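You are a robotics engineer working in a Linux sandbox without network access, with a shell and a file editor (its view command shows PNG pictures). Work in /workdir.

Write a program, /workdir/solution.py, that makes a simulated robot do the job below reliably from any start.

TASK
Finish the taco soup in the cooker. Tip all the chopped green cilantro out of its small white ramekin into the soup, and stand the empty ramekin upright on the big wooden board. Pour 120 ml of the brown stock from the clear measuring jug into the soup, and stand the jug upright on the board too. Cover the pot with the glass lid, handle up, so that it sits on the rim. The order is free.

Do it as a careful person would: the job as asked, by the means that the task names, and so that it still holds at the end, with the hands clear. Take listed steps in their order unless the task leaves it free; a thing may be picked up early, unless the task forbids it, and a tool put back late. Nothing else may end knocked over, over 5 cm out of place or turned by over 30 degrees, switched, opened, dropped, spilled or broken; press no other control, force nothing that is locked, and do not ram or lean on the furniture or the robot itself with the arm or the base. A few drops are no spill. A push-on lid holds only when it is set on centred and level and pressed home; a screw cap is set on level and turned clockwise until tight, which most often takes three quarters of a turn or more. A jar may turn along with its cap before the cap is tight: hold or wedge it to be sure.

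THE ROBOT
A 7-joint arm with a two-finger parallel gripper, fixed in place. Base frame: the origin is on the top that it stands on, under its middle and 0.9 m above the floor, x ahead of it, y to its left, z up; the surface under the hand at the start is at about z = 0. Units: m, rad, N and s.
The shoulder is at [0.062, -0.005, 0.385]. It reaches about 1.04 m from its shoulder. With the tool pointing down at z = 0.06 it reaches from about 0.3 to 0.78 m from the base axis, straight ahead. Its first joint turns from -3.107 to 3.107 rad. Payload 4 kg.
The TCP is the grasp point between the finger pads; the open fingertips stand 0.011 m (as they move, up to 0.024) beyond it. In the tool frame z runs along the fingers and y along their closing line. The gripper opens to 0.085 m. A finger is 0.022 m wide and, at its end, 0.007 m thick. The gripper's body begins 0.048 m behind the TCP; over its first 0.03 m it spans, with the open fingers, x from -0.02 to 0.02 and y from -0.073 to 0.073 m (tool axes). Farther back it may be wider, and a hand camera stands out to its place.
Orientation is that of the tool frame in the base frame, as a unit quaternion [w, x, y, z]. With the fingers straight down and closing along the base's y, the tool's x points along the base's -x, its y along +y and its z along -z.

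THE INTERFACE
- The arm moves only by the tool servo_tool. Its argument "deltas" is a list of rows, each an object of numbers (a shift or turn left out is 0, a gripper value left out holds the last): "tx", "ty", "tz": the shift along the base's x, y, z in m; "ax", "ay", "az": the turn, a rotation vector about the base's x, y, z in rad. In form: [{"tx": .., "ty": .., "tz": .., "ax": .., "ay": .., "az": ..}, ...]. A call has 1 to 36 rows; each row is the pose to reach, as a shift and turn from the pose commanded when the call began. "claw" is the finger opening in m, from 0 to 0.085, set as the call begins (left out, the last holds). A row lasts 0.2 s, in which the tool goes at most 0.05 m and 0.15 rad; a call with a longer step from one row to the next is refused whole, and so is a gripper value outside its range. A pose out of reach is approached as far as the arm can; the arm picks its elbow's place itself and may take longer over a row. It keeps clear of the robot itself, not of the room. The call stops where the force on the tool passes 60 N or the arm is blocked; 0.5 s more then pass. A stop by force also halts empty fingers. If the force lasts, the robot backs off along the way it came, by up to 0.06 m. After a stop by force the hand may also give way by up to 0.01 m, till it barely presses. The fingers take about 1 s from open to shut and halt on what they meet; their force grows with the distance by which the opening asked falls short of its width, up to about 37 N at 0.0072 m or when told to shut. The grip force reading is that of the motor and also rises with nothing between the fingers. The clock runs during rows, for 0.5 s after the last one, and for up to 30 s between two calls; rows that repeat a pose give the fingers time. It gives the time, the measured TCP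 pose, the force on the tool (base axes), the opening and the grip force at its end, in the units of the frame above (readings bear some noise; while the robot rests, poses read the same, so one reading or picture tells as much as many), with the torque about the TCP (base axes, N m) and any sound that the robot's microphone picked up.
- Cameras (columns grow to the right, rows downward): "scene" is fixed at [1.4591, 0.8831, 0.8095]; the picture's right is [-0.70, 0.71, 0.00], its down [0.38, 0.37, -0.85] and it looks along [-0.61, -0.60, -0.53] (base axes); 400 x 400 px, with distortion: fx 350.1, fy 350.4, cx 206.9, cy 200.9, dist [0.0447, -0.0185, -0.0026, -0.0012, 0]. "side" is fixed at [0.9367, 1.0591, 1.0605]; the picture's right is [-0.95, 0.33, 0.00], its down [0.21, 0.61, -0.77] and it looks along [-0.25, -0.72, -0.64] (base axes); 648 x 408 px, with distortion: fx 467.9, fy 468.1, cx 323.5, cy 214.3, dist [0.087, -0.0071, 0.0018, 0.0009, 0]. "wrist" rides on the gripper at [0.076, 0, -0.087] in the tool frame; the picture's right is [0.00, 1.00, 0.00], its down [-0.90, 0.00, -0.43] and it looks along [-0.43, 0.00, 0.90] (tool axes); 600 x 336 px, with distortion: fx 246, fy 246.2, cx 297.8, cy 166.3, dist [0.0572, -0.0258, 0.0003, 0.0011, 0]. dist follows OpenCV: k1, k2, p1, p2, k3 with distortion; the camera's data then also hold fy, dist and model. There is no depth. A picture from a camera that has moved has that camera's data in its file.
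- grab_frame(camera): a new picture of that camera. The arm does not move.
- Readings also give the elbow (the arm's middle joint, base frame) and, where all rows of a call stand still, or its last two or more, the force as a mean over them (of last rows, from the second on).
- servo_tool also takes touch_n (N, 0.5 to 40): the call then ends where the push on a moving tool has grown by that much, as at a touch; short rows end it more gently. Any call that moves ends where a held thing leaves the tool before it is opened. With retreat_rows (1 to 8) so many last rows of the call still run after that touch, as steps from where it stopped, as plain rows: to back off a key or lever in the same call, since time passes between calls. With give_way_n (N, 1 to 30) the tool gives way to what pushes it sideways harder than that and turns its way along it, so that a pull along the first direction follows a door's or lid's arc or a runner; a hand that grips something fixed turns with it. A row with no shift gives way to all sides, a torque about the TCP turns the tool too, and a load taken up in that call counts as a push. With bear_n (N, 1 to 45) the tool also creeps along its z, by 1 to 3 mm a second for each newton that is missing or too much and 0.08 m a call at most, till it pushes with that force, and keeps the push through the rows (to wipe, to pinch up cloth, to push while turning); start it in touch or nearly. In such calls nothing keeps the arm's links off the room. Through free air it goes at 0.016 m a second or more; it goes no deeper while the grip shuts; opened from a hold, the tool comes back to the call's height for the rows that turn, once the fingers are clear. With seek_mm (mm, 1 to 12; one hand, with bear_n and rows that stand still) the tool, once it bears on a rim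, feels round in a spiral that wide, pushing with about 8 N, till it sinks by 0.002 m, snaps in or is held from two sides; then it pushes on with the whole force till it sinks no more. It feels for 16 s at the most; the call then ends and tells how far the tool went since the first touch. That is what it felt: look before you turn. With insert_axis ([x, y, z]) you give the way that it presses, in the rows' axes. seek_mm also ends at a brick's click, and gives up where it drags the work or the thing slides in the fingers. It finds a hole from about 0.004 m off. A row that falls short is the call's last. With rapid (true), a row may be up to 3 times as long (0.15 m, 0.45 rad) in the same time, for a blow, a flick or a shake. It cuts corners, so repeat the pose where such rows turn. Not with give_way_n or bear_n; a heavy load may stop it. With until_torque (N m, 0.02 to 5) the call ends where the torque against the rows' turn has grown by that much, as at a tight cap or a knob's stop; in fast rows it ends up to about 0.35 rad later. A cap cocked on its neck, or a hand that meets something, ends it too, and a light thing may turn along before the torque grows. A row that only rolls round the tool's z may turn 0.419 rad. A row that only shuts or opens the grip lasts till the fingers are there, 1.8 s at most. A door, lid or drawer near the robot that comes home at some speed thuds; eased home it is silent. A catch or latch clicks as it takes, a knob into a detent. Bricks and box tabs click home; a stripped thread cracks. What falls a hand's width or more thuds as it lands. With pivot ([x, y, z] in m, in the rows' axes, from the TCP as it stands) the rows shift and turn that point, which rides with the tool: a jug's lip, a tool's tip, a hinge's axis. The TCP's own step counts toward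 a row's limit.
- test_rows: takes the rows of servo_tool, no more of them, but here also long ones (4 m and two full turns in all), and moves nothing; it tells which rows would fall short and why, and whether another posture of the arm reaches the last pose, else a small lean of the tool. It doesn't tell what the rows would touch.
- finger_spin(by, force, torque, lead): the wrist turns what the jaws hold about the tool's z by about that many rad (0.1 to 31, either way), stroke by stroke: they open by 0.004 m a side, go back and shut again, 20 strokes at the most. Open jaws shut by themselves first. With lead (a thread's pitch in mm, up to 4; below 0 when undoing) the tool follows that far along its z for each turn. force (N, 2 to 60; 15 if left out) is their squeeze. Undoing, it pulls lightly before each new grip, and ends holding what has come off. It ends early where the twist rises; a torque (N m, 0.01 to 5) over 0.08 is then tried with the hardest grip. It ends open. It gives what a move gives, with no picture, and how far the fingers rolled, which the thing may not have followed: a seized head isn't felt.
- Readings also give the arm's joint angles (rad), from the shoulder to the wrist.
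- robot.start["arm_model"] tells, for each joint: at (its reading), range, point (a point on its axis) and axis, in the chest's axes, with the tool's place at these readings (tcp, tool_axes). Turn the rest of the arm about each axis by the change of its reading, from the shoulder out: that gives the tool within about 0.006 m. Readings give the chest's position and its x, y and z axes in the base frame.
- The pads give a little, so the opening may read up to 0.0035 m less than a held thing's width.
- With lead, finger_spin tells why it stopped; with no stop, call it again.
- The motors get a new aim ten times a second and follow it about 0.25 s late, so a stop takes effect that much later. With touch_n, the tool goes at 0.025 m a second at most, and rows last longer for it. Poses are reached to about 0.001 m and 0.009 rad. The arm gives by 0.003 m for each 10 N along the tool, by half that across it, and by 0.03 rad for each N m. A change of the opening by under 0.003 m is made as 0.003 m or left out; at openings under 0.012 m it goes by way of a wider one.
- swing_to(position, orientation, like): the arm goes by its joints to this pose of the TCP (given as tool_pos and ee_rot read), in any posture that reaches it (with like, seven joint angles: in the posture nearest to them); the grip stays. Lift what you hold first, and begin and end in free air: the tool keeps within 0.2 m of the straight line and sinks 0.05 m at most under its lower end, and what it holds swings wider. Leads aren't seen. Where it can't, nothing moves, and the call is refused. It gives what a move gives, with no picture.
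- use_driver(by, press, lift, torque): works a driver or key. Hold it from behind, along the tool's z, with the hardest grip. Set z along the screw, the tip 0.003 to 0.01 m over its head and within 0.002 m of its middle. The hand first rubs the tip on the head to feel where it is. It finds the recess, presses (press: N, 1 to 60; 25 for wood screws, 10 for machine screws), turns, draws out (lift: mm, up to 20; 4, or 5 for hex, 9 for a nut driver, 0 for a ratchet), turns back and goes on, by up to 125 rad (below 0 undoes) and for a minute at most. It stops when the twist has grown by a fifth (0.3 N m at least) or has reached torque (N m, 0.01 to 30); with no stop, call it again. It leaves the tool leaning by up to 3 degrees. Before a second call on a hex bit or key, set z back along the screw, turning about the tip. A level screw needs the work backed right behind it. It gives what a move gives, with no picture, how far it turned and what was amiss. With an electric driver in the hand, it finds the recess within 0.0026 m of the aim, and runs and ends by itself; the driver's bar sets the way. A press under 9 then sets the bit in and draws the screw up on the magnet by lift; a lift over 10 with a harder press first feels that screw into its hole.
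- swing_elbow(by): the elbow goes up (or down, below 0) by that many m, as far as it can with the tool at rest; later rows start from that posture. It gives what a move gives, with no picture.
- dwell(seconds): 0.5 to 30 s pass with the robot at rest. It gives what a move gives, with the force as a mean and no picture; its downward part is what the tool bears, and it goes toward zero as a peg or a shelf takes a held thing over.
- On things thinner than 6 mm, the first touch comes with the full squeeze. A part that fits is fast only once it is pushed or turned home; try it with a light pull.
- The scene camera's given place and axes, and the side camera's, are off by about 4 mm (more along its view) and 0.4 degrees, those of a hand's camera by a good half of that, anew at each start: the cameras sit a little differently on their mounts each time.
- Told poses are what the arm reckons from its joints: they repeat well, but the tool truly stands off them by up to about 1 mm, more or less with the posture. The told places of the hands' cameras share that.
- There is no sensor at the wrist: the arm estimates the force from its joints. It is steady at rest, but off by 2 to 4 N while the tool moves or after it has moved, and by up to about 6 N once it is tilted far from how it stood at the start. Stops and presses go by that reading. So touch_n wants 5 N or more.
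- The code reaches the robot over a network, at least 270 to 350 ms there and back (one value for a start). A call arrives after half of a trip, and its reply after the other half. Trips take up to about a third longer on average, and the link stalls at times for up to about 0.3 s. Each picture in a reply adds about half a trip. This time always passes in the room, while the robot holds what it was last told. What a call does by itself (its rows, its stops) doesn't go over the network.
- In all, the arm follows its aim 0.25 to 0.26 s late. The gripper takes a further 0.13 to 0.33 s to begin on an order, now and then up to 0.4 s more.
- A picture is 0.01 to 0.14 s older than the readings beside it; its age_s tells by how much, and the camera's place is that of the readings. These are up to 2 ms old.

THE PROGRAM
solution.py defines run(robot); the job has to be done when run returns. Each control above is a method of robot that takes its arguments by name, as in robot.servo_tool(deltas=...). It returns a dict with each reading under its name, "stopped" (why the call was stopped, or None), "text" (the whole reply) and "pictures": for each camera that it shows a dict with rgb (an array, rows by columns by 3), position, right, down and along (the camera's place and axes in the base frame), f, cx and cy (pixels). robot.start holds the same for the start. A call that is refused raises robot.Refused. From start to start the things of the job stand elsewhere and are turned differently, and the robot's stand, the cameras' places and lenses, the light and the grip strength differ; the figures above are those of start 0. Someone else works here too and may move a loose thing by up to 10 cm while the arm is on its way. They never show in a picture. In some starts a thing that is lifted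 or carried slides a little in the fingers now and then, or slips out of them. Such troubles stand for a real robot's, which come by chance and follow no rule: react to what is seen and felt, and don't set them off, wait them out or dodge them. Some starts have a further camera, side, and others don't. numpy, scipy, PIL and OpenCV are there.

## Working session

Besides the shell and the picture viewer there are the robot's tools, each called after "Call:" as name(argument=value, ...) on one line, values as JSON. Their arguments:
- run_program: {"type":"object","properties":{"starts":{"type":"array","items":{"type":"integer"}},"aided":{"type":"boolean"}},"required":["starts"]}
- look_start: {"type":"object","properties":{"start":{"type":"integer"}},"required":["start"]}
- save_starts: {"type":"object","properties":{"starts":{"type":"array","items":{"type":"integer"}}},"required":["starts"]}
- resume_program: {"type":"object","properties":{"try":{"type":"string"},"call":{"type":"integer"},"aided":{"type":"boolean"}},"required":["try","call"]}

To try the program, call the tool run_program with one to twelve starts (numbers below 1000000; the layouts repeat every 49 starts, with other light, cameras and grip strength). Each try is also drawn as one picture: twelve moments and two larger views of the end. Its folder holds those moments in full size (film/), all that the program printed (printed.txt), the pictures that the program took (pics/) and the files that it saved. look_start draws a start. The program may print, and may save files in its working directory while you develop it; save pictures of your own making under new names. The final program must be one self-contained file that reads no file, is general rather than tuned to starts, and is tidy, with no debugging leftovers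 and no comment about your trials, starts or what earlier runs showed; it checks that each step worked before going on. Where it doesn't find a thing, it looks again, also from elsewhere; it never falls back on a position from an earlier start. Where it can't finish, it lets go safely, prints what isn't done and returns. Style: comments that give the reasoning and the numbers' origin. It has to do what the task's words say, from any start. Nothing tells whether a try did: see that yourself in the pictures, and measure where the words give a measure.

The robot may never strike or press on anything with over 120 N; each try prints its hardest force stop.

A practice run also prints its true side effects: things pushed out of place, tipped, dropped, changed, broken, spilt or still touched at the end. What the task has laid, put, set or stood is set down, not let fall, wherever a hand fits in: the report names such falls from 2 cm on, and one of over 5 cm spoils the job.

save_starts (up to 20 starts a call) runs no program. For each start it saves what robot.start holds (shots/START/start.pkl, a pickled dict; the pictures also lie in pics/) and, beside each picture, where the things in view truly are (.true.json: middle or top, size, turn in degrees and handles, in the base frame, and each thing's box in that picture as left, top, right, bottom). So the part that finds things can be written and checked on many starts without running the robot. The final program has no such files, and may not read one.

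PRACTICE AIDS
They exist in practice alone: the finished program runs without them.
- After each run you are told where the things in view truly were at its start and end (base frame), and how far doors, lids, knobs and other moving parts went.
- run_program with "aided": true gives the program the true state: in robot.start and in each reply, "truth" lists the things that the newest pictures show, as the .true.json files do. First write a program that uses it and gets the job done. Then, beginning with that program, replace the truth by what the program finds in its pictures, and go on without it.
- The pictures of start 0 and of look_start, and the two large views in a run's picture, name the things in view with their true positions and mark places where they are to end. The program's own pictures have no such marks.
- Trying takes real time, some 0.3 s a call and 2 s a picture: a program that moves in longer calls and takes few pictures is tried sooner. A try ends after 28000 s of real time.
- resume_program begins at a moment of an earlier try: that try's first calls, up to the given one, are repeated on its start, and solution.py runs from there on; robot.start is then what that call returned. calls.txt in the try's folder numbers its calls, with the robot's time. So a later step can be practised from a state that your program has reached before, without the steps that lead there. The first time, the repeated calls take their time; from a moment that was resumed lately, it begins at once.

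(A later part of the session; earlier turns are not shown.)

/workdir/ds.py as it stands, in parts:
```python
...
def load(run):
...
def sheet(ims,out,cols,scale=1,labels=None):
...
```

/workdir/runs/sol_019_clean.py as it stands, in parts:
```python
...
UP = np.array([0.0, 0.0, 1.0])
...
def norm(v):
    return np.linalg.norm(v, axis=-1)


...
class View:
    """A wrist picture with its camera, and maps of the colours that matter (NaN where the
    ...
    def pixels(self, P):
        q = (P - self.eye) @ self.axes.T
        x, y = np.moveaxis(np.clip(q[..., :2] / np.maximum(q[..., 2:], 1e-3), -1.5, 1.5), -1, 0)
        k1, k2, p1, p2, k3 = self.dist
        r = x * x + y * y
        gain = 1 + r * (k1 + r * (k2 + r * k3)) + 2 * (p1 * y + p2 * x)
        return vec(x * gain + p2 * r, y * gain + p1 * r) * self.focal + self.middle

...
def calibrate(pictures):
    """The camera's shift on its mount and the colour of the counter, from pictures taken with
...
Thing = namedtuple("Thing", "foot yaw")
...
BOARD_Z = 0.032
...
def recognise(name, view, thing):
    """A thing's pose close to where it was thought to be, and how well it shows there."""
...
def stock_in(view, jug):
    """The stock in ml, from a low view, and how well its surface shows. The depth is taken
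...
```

Call:
run_program(starts=[2018,2041,2050,2028,2038,2013,2015,2020,2021,2022,2027,2031])

```text
start 2018: the program ran to its end; ended at 475 s after 177 calls; force stops 0; side effects: none; picture: runs/019_start2018/film.png
truly, at the start (base frame, m): cilantro ramekin middle [0.514, 0.19, 0.023], turned -107.0 degrees; cooker pot middle [0.6, 0.5, 0.14], turned 0.0 degrees; wooden board middle [0.123, 0.393, 0.016], turned 3.0 degrees; measuring jug middle [0.512, 0.018, 0.073], turned -153.0 degrees; glass lid middle [0.9, 0.02, 0.04], turned 0.0 degrees; cooker pot rim top [0.6, 0.5, 0.193], turned 0.0 degrees
truly, at the end (base frame, m): cilantro ramekin middle [0.222, 0.521, 0.055], turned 42.0 degrees; cooker pot middle [0.6, 0.5, 0.14], turned 0.0 degrees; wooden board middle [0.123, 0.393, 0.016], turned 3.0 degrees; measuring jug middle [0.063, 0.515, 0.105], turned -124.0 degrees; glass lid middle [0.6, 0.499, 0.233], turned 1.0 degrees; cooker pot rim top [0.6, 0.5, 0.193], turned 0.0 degrees; multi-cooker middle [0.602, 0.498, 0.097], turned 0.0 degrees; cooker dial middle [0.567, 0.319, 0.082], turned to 180.0 degrees (shut 0.0, open 180.0)
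truly, parts that move: cooker dial turns from 0 (shut) to 180 (open) degrees: 180 at the start, 180 to 180 on the way, 180 at the end; thermometer needle turns from -115 (shut) to 115 (open) degrees: -1 at the start, -1.1 to -1 on the way, -1.1 at the end; cilantro stem turns from -100 (shut) to 100 (open) degrees: -0.3 at the start, -0.6 to -0.3 on the way, -0.6 at the end; cilantro stem tip turns from -100 (shut) to 100 (open) degrees: -0.2 at the start, -0.2 to -0.2 on the way, -0.2 at the end; cilantro stem tip turns from -100 (shut) to 100 (open) degrees: -0.3 at the start, -0.3 to -0.3 on the way, -0.3 at the end; cilantro stem tip turns from -100 (shut) to 100 (open) degrees: -0.3 at the start, -0.9 to -0.3 on the way, -0.5 at the end; cilantro stem tip turns from -100 (shut) to 100 (open) degrees: -0.5 at the start, -0.5 to -0.5 on the way, -0.5 at the end; cilantro stem turns from -100 (shut) to 100 (open) degrees: -0.6 at the start, -0.6 to -0.6 on the way, -0.6 at the end
Poured about 123 ml of stock, by the level in the jug

start 2041: the program ran to its end; ended at 606 s after 213 calls; force stops 0; side effects: none; picture: runs/019_start2041/film.png
truly, at the start (base frame, m): cilantro ramekin middle [0.753, 0.225, 0.023], turned -99.0 degrees; cooker pot middle [0.7, 0.5, 0.14], turned 0.0 degrees; wooden board middle [0.223, 0.393, 0.016], turned 3.0 degrees; measuring jug middle [0.312, 0.044, 0.073], turned 15.0 degrees; glass lid middle [0.944, -0.009, 0.04], turned -91.0 degrees; cooker pot rim top [0.7, 0.5, 0.193], turned 0.0 degrees
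truly, at the end (base frame, m): cilantro ramekin middle [0.302, 0.512, 0.055], turned -69.0 degrees; cooker pot middle [0.7, 0.5, 0.14], turned 0.0 degrees; wooden board middle [0.223, 0.393, 0.016], turned 3.0 degrees; measuring jug middle [0.154, 0.513, 0.105], turned -77.0 degrees; glass lid middle [0.7, 0.5, 0.233], turned 0.0 degrees; cooker pot rim top [0.7, 0.5, 0.193], turned 0.0 degrees; multi-cooker middle [0.702, 0.498, 0.097], turned 0.0 degrees; cooker dial middle [0.667, 0.319, 0.082], turned to 180.0 degrees (shut 0.0, open 180.0)
truly, parts that move: cooker dial turns from 0 (shut) to 180 (open) degrees: 180 at the start, 180 to 180 on the way, 180 at the end; cilantro stem tip turns from -100 (shut) to 100 (open) degrees: -0.9 at the start, -0.9 to -0.2 on the way, -0.5 at the end; cilantro stem turns from -100 (shut) to 100 (open) degrees: -2 at the start, -2 to 0.2 on the way, 0.2 at the end; thermometer needle turns from -115 (shut) to 115 (open) degrees: -0.8 at the start, -2 to -0.8 on the way, -2 at the end; dial turns from 0 (shut) to 355 (open) degrees: 0 at the start, 0 to 0 on the way, 0 at the end; cilantro stem tip turns from -100 (shut) to 100 (open) degrees: -0.5 at the start, -0.5 to -0.5 on the way, -0.5 at the end; cilantro stem tip turns from -100 (shut) to 100 (open) degrees: -0 at the start, -0 to -0 on the way, -0 at the end; cilantro stem turns from -100 (shut) to 100 (open) degrees: -0.6 at the start, -0.6 to -0.6 on the way, -0.6 at the end
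Poured about 117 ml of stock, by the level in the jug

start 2050: the program ran to its end; ended at 697 s after 247 calls; force stops 0; side effects: none; picture: runs/019_start2050/film.png
truly, at the start (base frame, m): cilantro ramekin middle [0.361, 0.101, 0.023], turned 153.0 degrees; cooker pot middle [0.55, -0.15, 0.14], turned 180.0 degrees; wooden board middle [1.027, -0.044, 0.016], turned -177.0 degrees; measuring jug middle [0.932, 0.321, 0.073], turned 72.0 degrees; glass lid middle [0.145, 0.367, 0.04], turned -177.0 degrees; cooker pot rim top [0.55, -0.15, 0.193], turned 180.0 degrees
truly, at the end (base frame, m): cilantro ramekin middle [0.896, -0.025, 0.055], turned -128.0 degrees; cooker pot middle [0.55, -0.15, 0.14], turned 180.0 degrees; wooden board middle [1.027, -0.044, 0.016], turned -177.0 degrees; measuring jug middle [0.905, -0.158, 0.105], turned 42.0 degrees; glass lid middle [0.55, -0.152, 0.233], turned 180.0 degrees; cooker pot rim top [0.55, -0.15, 0.193], turned 180.0 degrees; multi-cooker middle [0.548, -0.148, 0.097], turned 180.0 degrees; cooker dial middle [0.583, 0.031, 0.082], turned to 180.0 degrees (shut 0.0, open 180.0)
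truly, parts that move: cilantro stem tip turns from -100 (shut) to 100 (open) degrees: -0.3 at the start, -0.3 to -0.3 on the way, -0.3 at the end; cilantro stem turns from -100 (shut) to 100 (open) degrees: -2 at the start, -2 to -2 on the way, -2 at the end; cilantro stem tip turns from -100 (shut) to 100 (open) degrees: 0.2 at the start, 0.2 to 0.2 on the way, 0.2 at the end; cooker dial turns from 0 (shut) to 180 (open) degrees: 180 at the start, 180 to 180 on the way, 180 at the end; thermometer needle turns from -115 (shut) to 115 (open) degrees: -1.1 at the start, -8.1 to -1.1 on the way, -8.1 at the end; cilantro stem tip turns from -100 (shut) to 100 (open) degrees: -0.3 at the start, -0.9 to -0.3 on the way, -0.3 at the end; cilantro stem tip turns from -100 (shut) to 100 (open) degrees: -0.9 at the start, -0.9 to -0.9 on the way, -0.9 at the end; top right island unit drawer slides from 0 (shut) to 475 (open) mm: 0 at the start, 0 to 0 on the way, 0 at the end
Poured about 123 ml of stock, by the level in the jug

start 2028: the program ran to its end; ended at 431 s after 153 calls; force stops 0; side effects: none; picture: runs/019_start2028/film.png
truly, at the start (base frame, m): cilantro ramekin middle [0.463, 0.109, 0.023], turned -141.0 degrees; cooker pot middle [0.55, -0.15, 0.14], turned 180.0 degrees; wooden board middle [1.027, -0.044, 0.016], turned -177.0 degrees; measuring jug middle [0.698, 0.301, 0.073], turned 27.0 degrees; glass lid middle [0.115, 0.346, 0.04], turned -99.0 degrees; cooker pot rim top [0.55, -0.15, 0.193], turned 180.0 degrees
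truly, at the end (base frame, m): cilantro ramekin middle [0.904, 0.006, 0.055], turned -100.0 degrees; cooker pot middle [0.55, -0.15, 0.14], turned 180.0 degrees; wooden board middle [1.027, -0.044, 0.016], turned -177.0 degrees; measuring jug middle [0.814, 0.114, 0.105], turned 12.0 degrees; glass lid middle [0.552, -0.149, 0.233], turned 180.0 degrees; cooker pot rim top [0.55, -0.15, 0.193], turned 180.0 degrees; multi-cooker middle [0.548, -0.148, 0.097], turned 180.0 degrees; cooker dial middle [0.583, 0.031, 0.082], turned to 180.0 degrees (shut 0.0, open 180.0)
truly, parts that move: cooker dial turns from 0 (shut) to 180 (open) degrees: 180 at the start, 180 to 180 on the way, 180 at the end; cilantro stem turns from -100 (shut) to 100 (open) degrees: -2 at the start, -2 to -2 on the way, -2 at the end; thermometer needle turns from -115 (shut) to 115 (open) degrees: -1 at the start, -3.5 to -1 on the way, -3.5 at the end; cilantro stem tip turns from -100 (shut) to 100 (open) degrees: -0.3 at the start, -0.9 to -0.3 on the way, -0.9 at the end; cilantro stem tip turns from -100 (shut) to 100 (open) degrees: -0.3 at the start, -0.3 to -0.3 on the way, -0.3 at the end; cilantro stem tip turns from -100 (shut) to 100 (open) degrees: -0.9 at the start, -0.9 to -0.9 on the way, -0.9 at the end; top right island unit drawer slides from 0 (shut) to 475 (open) mm: 0 at the start, 0 to 0 on the way, 0 at the end; second right island unit drawer slides from 0 (shut) to 475 (open) mm: 0 at the start, 0 to 0 on the way, 0 at the end
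Poured about 115 ml of stock, by the level in the jug

start 2038: the program ran to its end; ended at 521 s after 185 calls; force stops 0; side effects: none; picture: runs/019_start2038/film.png
truly, at the start (base frame, m): cilantro ramekin middle [0.402, -0.082, 0.023], turned 33.0 degrees; cooker pot middle [0.636, 0.071, 0.14], turned -45.0 degrees; wooden board middle [0.224, 0.333, 0.016], turned -42.0 degrees; measuring jug middle [0.256, -0.224, 0.073], turned 156.0 degrees; glass lid middle [0.635, -0.637, 0.04], turned 128.0 degrees; cooker pot rim top [0.636, 0.071, 0.193], turned -45.0 degrees
truly, at the end (base frame, m): cilantro ramekin middle [0.316, 0.453, 0.055], turned 18.0 degrees; cooker pot middle [0.636, 0.071, 0.14], turned -45.0 degrees; wooden board middle [0.224, 0.333, 0.016], turned -42.0 degrees; measuring jug middle [0.163, 0.513, 0.105], turned -168.0 degrees; glass lid middle [0.637, 0.073, 0.233], turned 135.0 degrees; cooker pot rim top [0.636, 0.071, 0.193], turned -45.0 degrees; multi-cooker middle [0.636, 0.068, 0.097], turned -45.0 degrees; cooker dial middle [0.485, -0.034, 0.082], turned to 180.0 degrees (shut 0.0, open 180.0)
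truly, parts that move: cooker dial turns from 0 (shut) to 180 (open) degrees: 180 at the start, 180 to 180 on the way, 180 at the end; thermometer needle turns from -115 (shut) to 115 (open) degrees: -1.3 at the start, -2.3 to -1.3 on the way, -2.3 at the end; cilantro stem tip turns from -100 (shut) to 100 (open) degrees: -0.3 at the start, -0.5 to -0.3 on the way, -0.5 at the end; dial turns from 0 (shut) to 355 (open) degrees: 0 at the start, 0 to 0 on the way, 0 at the end; cilantro stem tip turns from -100 (shut) to 100 (open) degrees: -0.5 at the start, -0.5 to -0.5 on the way, -0.5 at the end; cilantro stem tip turns from -100 (shut) to 100 (open) degrees: -0 at the start, -0 to -0 on the way, -0 at the end; cilantro stem turns from -100 (shut) to 100 (open) degrees: -0.6 at the start, -0.6 to -0.6 on the way, -0.6 at the end; cilantro stem turns from -100 (shut) to 100 (open) degrees: -0.6 at the start, -0.6 to -0.6 on the way, -0.6 at the end
Poured about 134 ml of stock, by the level in the jug

start 2013: the program ran to its end; ended at 466 s after 175 calls; force stops 0; side effects: none; picture: runs/019_start2013/film.png
truly, at the start (base frame, m): cilantro ramekin middle [0.6, 0.111, 0.023], turned 52.0 degrees; cooker pot middle [0.55, -0.15, 0.14], turned 180.0 degrees; wooden board middle [1.027, -0.044, 0.016], turned -177.0 degrees; measuring jug middle [0.801, 0.379, 0.073], turned 113.0 degrees; glass lid middle [0.083, 0.36, 0.04], turned 179.0 degrees; cooker pot rim top [0.55, -0.15, 0.193], turned 180.0 degrees
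truly, at the end (base frame, m): cilantro ramekin middle [0.897, 0.006, 0.055], turned 82.0 degrees; cooker pot middle [0.55, -0.15, 0.14], turned 180.0 degrees; wooden board middle [1.027, -0.044, 0.016], turned -177.0 degrees; measuring jug middle [0.894, -0.134, 0.105], turned 54.0 degrees; glass lid middle [0.549, -0.15, 0.233], turned 0.0 degrees; cooker pot rim top [0.55, -0.15, 0.193], turned 180.0 degrees; multi-cooker middle [0.548, -0.148, 0.097], turned 180.0 degrees; cooker dial middle [0.583, 0.031, 0.082], turned to 180.0 degrees (shut 0.0, open 180.0)
truly, parts that move: cilantro stem tip turns from -100 (shut) to 100 (open) degrees: -0.9 at the start, -0.9 to -0.9 on the way, -0.9 at the end; cilantro stem tip turns from -100 (shut) to 100 (open) degrees: -0.3 at the start, -0.3 to -0.3 on the way, -0.3 at the end; cilantro stem turns from -100 (shut) to 100 (open) degrees: -2 at the start, -2 to -2 on the way, -2 at the end; cooker dial turns from 0 (shut) to 180 (open) degrees: 180 at the start, 180 to 180 on the way, 180 at the end; thermometer needle turns from -115 (shut) to 115 (open) degrees: -1 at the start, -2.1 to -1 on the way, -2.1 at the end; cilantro stem tip turns from -100 (shut) to 100 (open) degrees: -0.3 at the start, -0.9 to -0.3 on the way, -0.3 at the end; top right island unit drawer slides from 0 (shut) to 475 (open) mm: 0 at the start, 0 to 0 on the way, 0 at the end; second right island unit drawer slides from 0 (shut) to 475 (open) mm: 0 at the start, 0 to 0 on the way, 0 at the end
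cover_pot: the lid is no longer where it was
Poured about 127 ml of stock, by the level in the jug

start 2015: the program ran to its end; ended at 561 s after 202 calls; force stops 0; side effects: none; picture: runs/019_start2015/film.png
truly, at the start (base frame, m): cilantro ramekin middle [0.507, 0.134, 0.023], turned 155.0 degrees; cooker pot middle [0.55, -0.15, 0.14], turned 180.0 degrees; wooden board middle [1.027, -0.044, 0.016], turned -177.0 degrees; measuring jug middle [0.886, 0.345, 0.073], turned -17.0 degrees; glass lid middle [0.25, 0.33, 0.04], turned 180.0 degrees; cooker pot rim top [0.55, -0.15, 0.193], turned 180.0 degrees; multi-cooker middle [0.548, -0.148, 0.097], turned 180.0 degrees
truly, at the end (base frame, m): cilantro ramekin middle [0.892, 0.009, 0.055], turned -174.0 degrees; cooker pot middle [0.55, -0.15, 0.14], turned 180.0 degrees; wooden board middle [1.027, -0.044, 0.016], turned -177.0 degrees; measuring jug middle [0.803, 0.115, 0.105], turned 10.0 degrees; glass lid middle [0.551, -0.151, 0.233], turned 179.0 degrees; cooker pot rim top [0.55, -0.15, 0.193], turned 180.0 degrees; multi-cooker middle [0.548, -0.148, 0.097], turned 180.0 degrees; cooker dial middle [0.583, 0.031, 0.082], turned to 180.0 degrees (shut 0.0, open 180.0)
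truly, parts that move: cooker dial turns from 0 (shut) to 180 (open) degrees: 180 at the start, 180 to 180 on the way, 180 at the end; cilantro stem tip turns from -100 (shut) to 100 (open) degrees: -0.9 at the start, -0.9 to -0.9 on the way, -0.9 at the end; cilantro stem turns from -100 (shut) to 100 (open) degrees: -2 at the start, -2 to -2 on the way, -2 at the end; cilantro stem tip turns from -100 (shut) to 100 (open) degrees: -0.3 at the start, -0.3 to -0.3 on the way, -0.3 at the end; thermometer needle turns from -115 (shut) to 115 (open) degrees: -1.2 at the start, -7 to -1.2 on the way, -7 at the end; cilantro stem tip turns from -100 (shut) to 100 (open) degrees: -0.3 at the start, -0.9 to -0.3 on the way, -0.3 at the end; dial turns from 0 (shut) to 355 (open) degrees: 0 at the start, 0 to 0 on the way, 0 at the end
Not done as asked, having poured about 168 ml of stock, by the level in the jug

start 2020: the program ran to its end; ended at 473 s after 183 calls; force stops 0; side effects: none; picture: runs/019_start2020/film.png
truly, at the start (base frame, m): cilantro ramekin middle [0.6, 0.207, 0.023], turned 39.0 degrees; cooker pot middle [0.6, 0.5, 0.14], turned 0.0 degrees; wooden board middle [0.123, 0.393, 0.016], turned 3.0 degrees; measuring jug middle [0.392, 0.026, 0.073], turned -118.0 degrees; glass lid middle [0.9, 0.02, 0.04], turned 0.0 degrees; cooker pot rim top [0.6, 0.5, 0.193], turned 0.0 degrees
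truly, at the end (base frame, m): cilantro ramekin middle [0.207, 0.547, 0.055], turned 68.0 degrees; cooker pot middle [0.6, 0.5, 0.14], turned 0.0 degrees; wooden board middle [0.123, 0.393, 0.016], turned 3.0 degrees; measuring jug middle [-0.026, 0.513, 0.105], turned -92.0 degrees; glass lid middle [0.598, 0.501, 0.233], turned 1.0 degrees; cooker pot rim top [0.6, 0.5, 0.193], turned 0.0 degrees; multi-cooker middle [0.601, 0.498, 0.097], turned 0.0 degrees; cooker dial middle [0.567, 0.319, 0.082], turned to 180.0 degrees (shut 0.0, open 180.0)
truly, parts that move: cooker dial turns from 0 (shut) to 180 (open) degrees: 180 at the start, 180 to 180 on the way, 180 at the end; thermometer needle turns from -115 (shut) to 115 (open) degrees: -1.2 at the start, -2.3 to -1.2 on the way, -2.3 at the end; cilantro stem turns from -100 (shut) to 100 (open) degrees: -0.3 at the start, -0.6 to -0.3 on the way, -0.6 at the end; cilantro stem tip turns from -100 (shut) to 100 (open) degrees: -0.2 at the start, -0.9 to -0.2 on the way, -0.5 at the end; cilantro stem turns from -100 (shut) to 100 (open) degrees: -0.6 at the start, -0.6 to -0.6 on the way, -0.6 at the end; cilantro stem turns from -100 (shut) to 100 (open) degrees: 0.2 at the start, 0.2 to 0.2 on the way, 0.2 at the end; dial turns from 0 (shut) to 355 (open) degrees: 0 at the start, 0 to 0 on the way, 0 at the end
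find_things: the arm finds no way to the starting posture
Poured about 129 ml of stock, by the level in the jug

start 2021: the program ran to its end; ended at 434 s after 155 calls; force stops 0; side effects: none; picture: runs/019_start2021/film.png
truly, at the start (base frame, m): cilantro ramekin middle [0.6, 0.115, 0.023], turned -25.0 degrees; cooker pot middle [0.55, -0.15, 0.14], turned -180.0 degrees; wooden board middle [1.027, -0.043, 0.016], turned -177.0 degrees; measuring jug middle [0.794, 0.312, 0.073], turned 34.0 degrees; glass lid middle [0.082, 0.323, 0.04], turned 170.0 degrees; cooker pot rim top [0.55, -0.15, 0.193], turned -180.0 degrees
truly, at the end (base frame, m): cilantro ramekin middle [0.892, 0.009, 0.055], turned 6.0 degrees; cooker pot middle [0.55, -0.15, 0.14], turned -180.0 degrees; wooden board middle [1.027, -0.043, 0.016], turned -177.0 degrees; measuring jug middle [0.896, -0.139, 0.105], turned 36.0 degrees; glass lid middle [0.55, -0.151, 0.233], turned 0.0 degrees; cooker pot rim top [0.55, -0.15, 0.193], turned -180.0 degrees; multi-cooker middle [0.548, -0.148, 0.097], turned -180.0 degrees; cooker dial middle [0.583, 0.031, 0.082], turned to 180.0 degrees (shut 0.0, open 180.0)
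truly, parts that move: cooker dial turns from 0 (shut) to 180 (open) degrees: 180 at the start, 180 to 180 on the way, 180 at the end; cilantro stem tip turns from -100 (shut) to 100 (open) degrees: -0.9 at the start, -0.9 to -0.9 on the way, -0.9 at the end; cilantro stem tip turns from -100 (shut) to 100 (open) degrees: -0.3 at the start, -0.3 to -0.3 on the way, -0.3 at the end; thermometer needle turns from -115 (shut) to 115 (open) degrees: -1 at the start, -2.1 to -1 on the way, -2.1 at the end; cilantro stem tip turns from -100 (shut) to 100 (open) degrees: -0.3 at the start, -0.9 to -0.3 on the way, -0.9 at the end; cilantro stem turns from -100 (shut) to 100 (open) degrees: -2 at the start, -2 to -2 on the way, -2 at the end; top right island unit drawer slides from 0 (shut) to 475 (open) mm: 0 at the start, 0 to 0 on the way, 0 at the end; second right island unit drawer slides from 0 (shut) to 475 (open) mm: 0 at the start, 0 to 0 on the way, 0 at the end
Poured about 123 ml of stock, by the level in the jug

start 2022: the program ran to its end; ended at 584 s after 222 calls; force stops 0; side effects: none; picture: runs/019_start2022/film.png
truly, at the start (base frame, m): cilantro ramekin middle [0.506, 0.159, 0.023], turned -127.0 degrees; cooker pot middle [0.55, -0.15, 0.14], turned 180.0 degrees; wooden board middle [1.027, -0.044, 0.016], turned -177.0 degrees; measuring jug middle [0.926, 0.335, 0.073], turned -24.0 degrees; glass lid middle [0.25, 0.33, 0.04], turned 180.0 degrees; cooker pot rim top [0.55, -0.15, 0.193], turned 180.0 degrees
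truly, at the end (base frame, m): cilantro ramekin middle [0.787, 0.114, 0.055], turned -98.0 degrees; cooker pot middle [0.55, -0.15, 0.14], turned 180.0 degrees; wooden board middle [1.027, -0.044, 0.016], turned -177.0 degrees; measuring jug middle [0.931, -0.115, 0.105], turned -22.0 degrees; glass lid middle [0.55, -0.15, 0.233], turned 179.0 degrees; cooker pot rim top [0.55, -0.15, 0.193], turned 180.0 degrees; multi-cooker middle [0.548, -0.148, 0.097], turned 180.0 degrees; cooker dial middle [0.583, 0.031, 0.082], turned to 180.0 degrees (shut 0.0, open 180.0)
truly, parts that move: cooker dial turns from 0 (shut) to 180 (open) degrees: 180 at the start, 180 to 180 on the way, 180 at the end; cilantro stem tip turns from -100 (shut) to 100 (open) degrees: -0.9 at the start, -0.9 to -0.9 on the way, -0.9 at the end; cilantro stem turns from -100 (shut) to 100 (open) degrees: -2 at the start, -2 to -2 on the way, -2 at the end; cilantro stem tip turns from -100 (shut) to 100 (open) degrees: -0.3 at the start, -0.3 to -0.3 on the way, -0.3 at the end; thermometer needle turns from -115 (shut) to 115 (open) degrees: -1 at the start, -5.4 to -1 on the way, -5.4 at the end; cilantro stem tip turns from -100 (shut) to 100 (open) degrees: -0.3 at the start, -0.9 to -0.3 on the way, -0.3 at the end; dial turns from 0 (shut) to 355 (open) degrees: 0 at the start, 0 to 0 on the way, 0 at the end
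cover_pot: the lid is no longer where it was
Poured about 124 ml of stock, by the level in the jug

start 2027: the program ran to its end; ended at 503 s after 186 calls; force stops 0; side effects: none; picture: runs/019_start2027/film.png
truly, at the start (base frame, m): cilantro ramekin middle [0.552, 0.173, 0.023], turned 24.0 degrees; cooker pot middle [0.5, 0.5, 0.14], turned 0.0 degrees; wooden board middle [0.023, 0.393, 0.016], turned 3.0 degrees; measuring jug middle [0.521, -0.008, 0.073], turned 66.0 degrees; glass lid middle [0.931, 0.018, 0.04], turned -17.0 degrees; cooker pot rim top [0.5, 0.5, 0.193], turned 0.0 degrees
truly, at the end (base frame, m): cilantro ramekin middle [0.095, 0.545, 0.055], turned 170.0 degrees; cooker pot middle [0.5, 0.5, 0.14], turned 0.0 degrees; wooden board middle [0.023, 0.393, 0.016], turned 3.0 degrees; measuring jug middle [-0.109, 0.538, 0.105], turned 117.0 degrees; glass lid middle [0.5, 0.501, 0.233], turned 0.0 degrees; cooker pot rim top [0.5, 0.5, 0.193], turned 0.0 degrees; multi-cooker middle [0.501, 0.498, 0.097], turned 0.0 degrees
truly, parts that move: cooker dial turns from 0 (shut) to 180 (open) degrees: 180 at the start, 180 to 180 on the way, 180 at the end; cilantro stem turns from -100 (shut) to 100 (open) degrees: -0.3 at the start, -0.6 to -0.3 on the way, -0.6 at the end; cilantro stem tip turns from -100 (shut) to 100 (open) degrees: -0.3 at the start, -0.5 to -0.3 on the way, -0.5 at the end; dial turns from 0 (shut) to 355 (open) degrees: 0 at the start, 0 to 0 on the way, 0 at the end; cilantro stem tip turns from -100 (shut) to 100 (open) degrees: -0.5 at the start, -0.5 to -0.5 on the way, -0.5 at the end; cilantro stem tip turns from -100 (shut) to 100 (open) degrees: -0 at the start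, -0 to -0 on the way, -0 at the end; cilantro stem turns from -100 (shut) to 100 (open) degrees: -0.6 at the start, -0.6 to -0.6 on the way, -0.6 at the end; cilantro stem turns from -100 (shut) to 100 (open) degrees: 0.2 at the start, 0.2 to 0.2 on the way, 0.2 at the end
Poured about 126 ml of stock, by the level in the jug

start 2031: the program ran to its end; ended at 475 s after 177 calls; force stops 0; side effects: none; picture: runs/019_start2031/film.png
truly, at the start (base frame, m): cilantro ramekin middle [0.653, 0.251, 0.023], turned 18.0 degrees; cooker pot middle [0.6, 0.5, 0.14], turned 0.0 degrees; wooden board middle [0.123, 0.393, 0.016], turned 3.0 degrees; measuring jug middle [0.544, 0.004, 0.073], turned 144.0 degrees; glass lid middle [0.968, -0.008, 0.04], turned 14.0 degrees; cooker pot rim top [0.6, 0.5, 0.193], turned 0.0 degrees
truly, at the end (base frame, m): cilantro ramekin middle [0.206, 0.553, 0.055], turned 8.0 degrees; cooker pot middle [0.6, 0.5, 0.14], turned 0.0 degrees; wooden board middle [0.123, 0.393, 0.016], turned 3.0 degrees; measuring jug middle [0.054, 0.52, 0.105], turned -92.0 degrees; glass lid middle [0.599, 0.503, 0.233], turned 0.0 degrees; cooker pot rim top [0.6, 0.5, 0.193], turned 0.0 degrees; multi-cooker middle [0.602, 0.498, 0.097], turned 0.0 degrees; cooker dial middle [0.567, 0.319, 0.082], turned to 180.0 degrees (shut 0.0, open 180.0)
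truly, parts that move: cooker dial turns from 0 (shut) to 180 (open) degrees: 180 at the start, 180 to 180 on the way, 180 at the end; thermometer needle turns from -115 (shut) to 115 (open) degrees: -1.1 at the start, -2.1 to -1.1 on the way, -2.1 at the end; cilantro stem turns from -100 (shut) to 100 (open) degrees: -0.3 at the start, -0.6 to 0.2 on the way, 0.2 at the end; cilantro stem tip turns from -100 (shut) to 100 (open) degrees: -0.3 at the start, -0.5 to -0.3 on the way, -0.5 at the end; dial turns from 0 (shut) to 355 (open) degrees: 0 at the start, 0 to 0 on the way, 0 at the end; cilantro stem turns from -100 (shut) to 100 (open) degrees: -0.6 at the start, -0.6 to -0.6 on the way, -0.6 at the end; cilantro stem turns from -100 (shut) to 100 (open) degrees: 0.2 at the start, 0.2 to 0.2 on the way, 0.2 at the end; cilantro stem tip turns from -100 (shut) to 100 (open) degrees: -0.5 at the start, -0.5 to -0.5 on the way, -0.5 at the end
Poured about 112 ml of stock, by the level in the jug
```

```bash
cd /workdir; ls runs/019_start2015 runs/019_start2015/film; ls runs/019_start2015/pics | wc -l; sed -n 95,175p runs/019_start2015/calls.txt | cut -c1-170
```

```text
runs/019_start2015:
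calls.txt
film
film.png
pics
printed.txt
solution.py

runs/019_start2015/film:
00_0s.png
01_31s.png
02_69s.png
03_87s.png
04_116s.png
05_151s.png
06_195s.png
07_247s.png
08_314s.png
09_370s.png
10_463s.png
11_561s.png
92
95 264.9 s grab_frame
96 266.5 s servo_tool
97 269.9 s swing_to
98 273.0 s servo_tool
99 273.3 s grab_frame
100 277.0 s servo_tool
101 280.6 s servo_tool
102 283.5 s servo_tool
103 287.9 s servo_tool
104 289.0 s servo_tool
105 291.9 s servo_tool
106 294.1 s servo_tool
107 297.2 s servo_tool
108 299.5 s swing_to
109 302.6 s servo_tool
110 305.4 s servo_tool
111 305.8 s grab_frame
112 309.3 s servo_tool
113 314.4 s swing_to
114 317.5 s servo_tool
115 317.8 s grab_frame
116 321.4 s servo_tool
117 323.4 s swing_to
118 326.5 s servo_tool
119 326.9 s grab_frame
120 330.4 s servo_tool
121 332.4 s swing_to
122 335.6 s servo_tool
123 335.9 s grab_frame
124 339.5 s servo_tool
125 345.0 s swing_to
126 346.2 s servo_tool
127 346.6 s grab_frame
128 348.3 s servo_tool
129 351.4 s swing_to
130 353.3 s servo_tool
131 353.7 s grab_frame
132 356.0 s servo_tool
133 361.0 s swing_to
134 363.1 s servo_tool
135 363.5 s grab_frame
136 370.4 s servo_tool
137 373.3 s swing_to
138 376.5 s servo_tool
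139 376.9 s grab_frame
140 380.5 s servo_tool
141 383.9 s servo_tool
142 386.7 s servo_tool
143 388.8 s servo_tool
144 394.1 s servo_tool
145 394.6 s grab_frame
146 398.9 s servo_tool
147 403.0 s servo_tool
148 409.9 s dwell
149 413.8 s servo_tool
150 417.3 s servo_tool
151 420.4 s servo_tool
152 423.6 s servo_tool
153 426.3 s servo_tool
154 428.4 s servo_tool
155 431.4 s servo_tool
156 433.7 s swing_to
157 436.8 s servo_tool
158 439.4 s servo_tool
159 439.8 s grab_frame
160 443.1 s servo_tool
161 447.5 s swing_to
162 450.4 s servo_tool
163 450.7 s grab_frame
164 454.1 s servo_tool
165 456.2 s swing_to
166 459.1 s servo_tool
167 459.5 s grab_frame
168 462.8 s servo_tool
169 464.7 s swing_to
170 467.7 s servo_tool
171 468.1 s grab_frame
172 471.3 s servo_tool
173 477.0 s swing_to
174 478.1 s servo_tool
175 478.5 s grab_frame
```

View /workdir/runs/019_start2015/film.png

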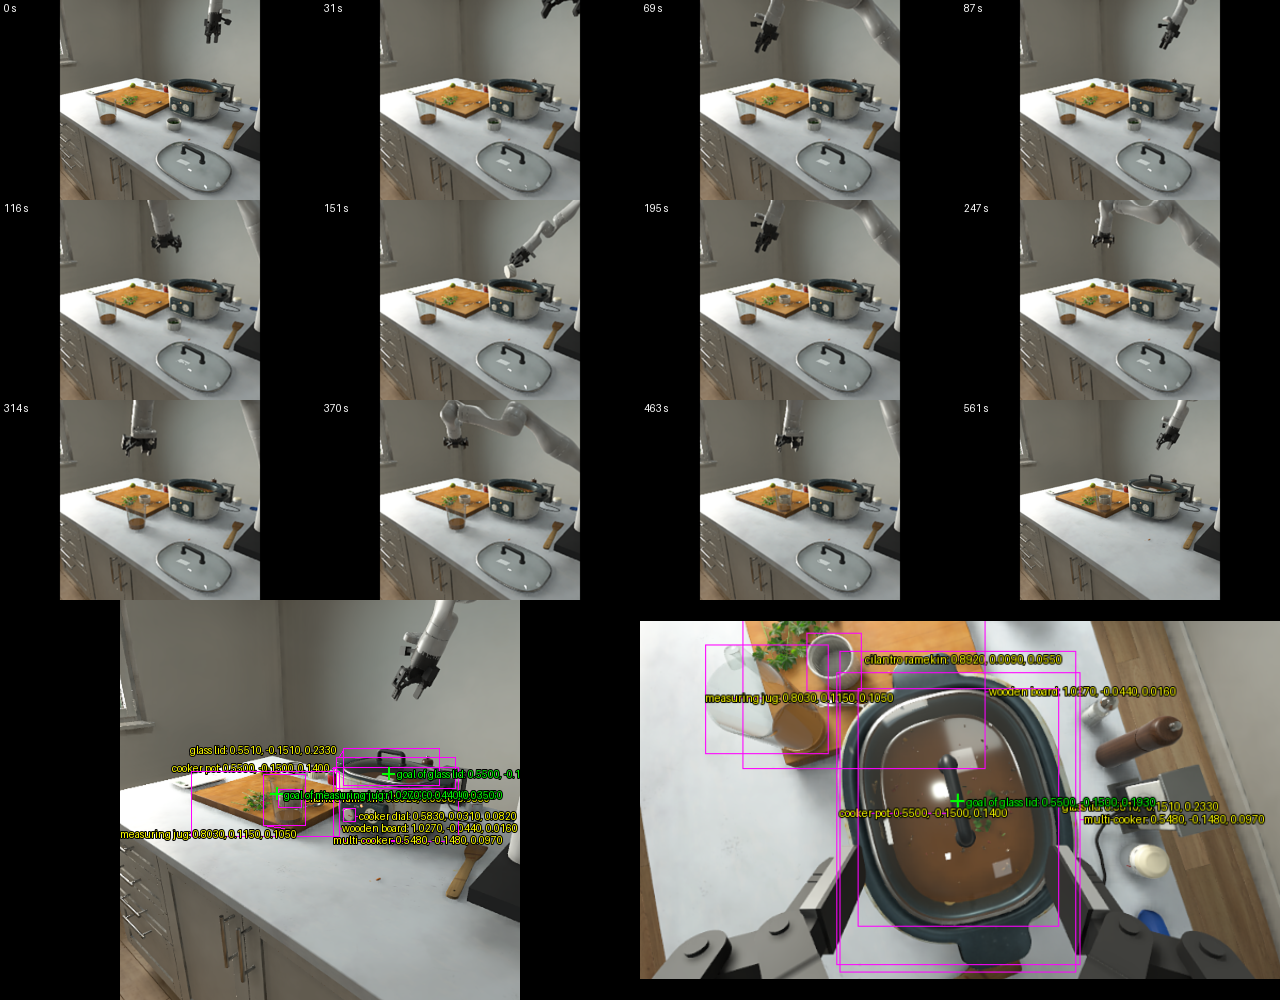

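```bash
cd /workdir; ls runs/019_start2015/pics | grep png | tr '\n' ' '; grep -n grab_frame runs/019_start2015/calls.txt | awk '{printf "%s(%s) ", $1,$2}'; echo; cat S.py; cat ds.py; cat runs/019_start2015/pics/$(ls runs/019_start2015/pics | grep json | tail -1)
```

```text
000_scene.png 000_side.png 000_wrist.png 003_wrist.png 005_wrist.png 010_wrist.png 012_wrist.png 015_wrist.png 019_wrist.png 025_wrist.png 031_wrist.png 036_wrist.png 041_wrist.png 047_wrist.png 053_wrist.png 061_wrist.png 080_wrist.png 085_wrist.png 090_wrist.png 095_wrist.png 100_wrist.png 105_wrist.png 109_wrist.png 114_wrist.png 118_wrist.png 123_wrist.png 127_wrist.png 141_wrist.png 146_wrist.png 150_wrist.png 155_wrist.png 159_wrist.png 164_wrist.png 168_wrist.png 173_wrist.png 180_wrist.png 196_wrist.png 200_wrist.png 204_wrist.png 209_wrist.png 213_wrist.png 218_wrist.png 222_wrist.png 227_wrist.png 234_wrist.png 243_wrist.png 2:2(11.5) 4:4(14.8) 7:7(25.2) 9:9(28.1) 11:11(31.5) 14:14(52.5) 18:18(65.6) 22:22(77.9) 26:26(85.0) 30:30(92.2) 34:34(101.2) 38:38(119.5) 44:44(135.8) 59:59(180.4) 63:63(191.3) 67:67(204.8) 71:71(213.6) 75:75(223.1) 79:79(232.7) 83:83(240.0) 87:87(249.5) 91:91(258.4) 95:95(264.9) 99:99(273.3) 111:111(305.8) 115:115(317.8) 119:119(326.9) 123:123(335.9) 127:127(346.6) 131:131(353.7) 135:135(363.5) 139:139(376.9) 145:145(394.6) 159:159(439.8) 163:163(450.7) 167:167(459.5) 171:171(468.1) 175:175(478.5) 179:179(490.0) 183:183(505.1) 187:187(521.3) 194:194(541.2) 202:202(560.7) 
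# dev: load motion + perception as a module
import numpy as np
exec(open('/workdir/src/a_motion.py').read()); exec(open('/workdir/src/b_see.py').read())
np.set_printoptions(precision=2,suppress=True,linewidth=200)
# dataset access: list of (tag, Cam-dict, meta) per run
import pickle,glob,json,cv2,numpy as np
def load(run):
    meta=pickle.load(open(run+'/meta.pkl','rb')); fs=sorted(glob.glob(run+'/pics/*_wrist.json'))
    ps=[]
    for f in fs:
        p=json.load(open(f)); p['file']=f[:-5]+'.png'; ps.append(p)
    ps=ps[-len(meta):]
    for p,m in zip(ps,meta):
        assert np.allclose(p['position'],m['cam'],atol=1e-3),(p['file'],)
        p['rgb']=cv2.imread(p['file'])[:,:,::-1].copy(); m['pic']=p
    return meta
def sheet(ims,out,cols,scale=1,labels=None):
    ims=[cv2.resize(np.ascontiguousarray(i),None,fx=scale,fy=scale,interpolation=cv2.INTER_AREA if scale<1 else cv2.INTER_CUBIC) for i in ims]
    if labels:
        for i,l in zip(ims,labels): cv2.putText(i,str(l),(3,12),0,0.42,(255,0,255),1)
    h=max(i.shape[0] for i in ims); w=max(i.shape[1] for i in ims)
    ims=[np.pad(i,((0,h-i.shape[0]),(0,w-i.shape[1]),(0,0))) for i in ims]
    while len(ims)%cols: ims.append(ims[0]*0)
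    cv2.imwrite(out,np.vstack([np.hstack(ims[k:k+cols]) for k in range(0,len(ims),cols)])[:,:,::-1])
{"position": [0.5232, -0.1426, 0.5618], "right": [-0.2551, -0.967, 0.0019], "down": [-0.9632, 0.2539, -0.0884], "along": [0.085, -0.0243, -0.9961], "f": 246.0, "cx": 297.8, "cy": 166.3, "fy": 246.2, "dist": [0.0572, -0.0258, 0.0003, 0.0011, 0], "model": "radial", "age_s": 0.039}
```

```bash
cd /workdir; cat > lv.py <<'EOF'
# offline: level readings of a clean run
import sys,glob,json,cv2
from S import *
from ds import sheet
def pics(run):
    out=[]
    for f in sorted(glob.glob(run+'/pics/*_wrist.json'))[1:]:
        p=json.load(open(f)); p['rgb']=cv2.imread(f[:-5]+'.png')[:,:,::-1].copy(); p['n']=f.split('/')[-1][:3]; out.append(p)
    return out
def groups(run):
    P=pics(run); mount=calibrate(P[:5]); G=[]
    low=[-0.6<p['along'][2]<-0.42 and p['position'][2]<0.3 and p['down'][2]>0 for p in P]
    for i,p in enumerate(P):
        if not low[i]: continue
        if not low[i-1]:
            s=P[i-1]; e,a=np.array(p['position']),np.array(p['along'])
            d=0.25 if a[2]>-0.5 else 0.27
            cands=[e+a*dd for dd in ((0.25,0.3) if a[2]>-0.5 else (0.27,0.22))]
            es,as_=np.array(s['position']),np.array(s['along'])
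            t=min(cands,key=lambda c:norm(np.cross(c-es,as_)))
            foot=np.array([t[0],t[1],BOARD_Z if t[2]>0.066 else 0])
            jug,sh=recognise('jug',View(s,*mount),Thing(foot,0))
            G.append((jug,[]))
        G[-1][1].append(p)
    return mount,G
if __name__=='__main__':
    for run in sys.argv[1:]:
        mount,G=groups(run); ims=[];labs=[]; txt=[]
        for jug,ps in G:
            r=[]
            for p in ps:
                v=View(p,*mount); ml,sh=stock_in(v,jug); r.append('%.0f(%.2f)'%(ml,sh))
                u,w=v.pixels(jug.foot+0.03*UP).astype(int); ims.append(np.pad(p['rgb'],((80,80),(80,80),(0,0)))[w+20:w+140,u+10:u+150]); labs.append(p['n']+' '+r[-1])
            txt.append(('B ' if jug.foot[2] else 'C ')+' '.join(r))
        print(run.split('_')[-1],' | '.join(txt))
        sheet(ims,'v/lv_%s.png'%run.split('start')[-1],4,2.2,labs)
EOF
python3 lv.py runs/019_start*
```

```text
start2013 C 239(0.68) 239(0.71) 239(0.72) | B 110(0.67) 114(0.63) 112(0.58)
start2015 C 211(0.83) 205(0.88) 209(0.86) | C 211(0.78) 216(0.82) 204(0.86) | B 41(0.63) 41(0.66) 90(0.75)
start2018 C 283(0.65) 285(0.71) 288(0.69) | B 162(0.61) 162(0.64) 167(0.57)
start2020 C 278(0.67) 285(0.63) 284(0.66) | B 154(0.64) 155(0.67) 157(0.83)
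start2021 C 250(0.77) 247(0.78) 247(0.77) | B 122(0.61) 127(0.61) 125(0.63)
start2022 C 297(0.75) 296(0.76) 298(0.77) | C 294(0.74) 293(0.81) 288(0.87) | B 171(0.69) 170(0.71) 176(0.69)
start2027 C 297(0.61) 294(0.60) 297(0.67) | B 171(0.82) 170(0.65) 171(0.64)
start2028 C 263(0.76) 258(0.82) 255(0.86) | B 142(0.61) 140(0.61) 143(0.70)
start2031 C 282(0.66) 283(0.70) 282(0.70) | B 169(0.65) 170(0.67) 162(0.64)
start2038 C 248(0.67) 247(0.67) 245(0.65) | B 104(0.69) 112(0.60) 112(0.56)
start2041 C 223(0.66) 223(0.65) 228(0.68) | B 104(0.65) 106(0.66) 113(0.69)
start2050 C 257(0.74) 257(0.76) 256(0.76) | C 255(0.75) 261(0.78) 247(0.82) 257(0.69) 253(0.75) | B 134(0.59) 132(0.67) 134(0.62)
```

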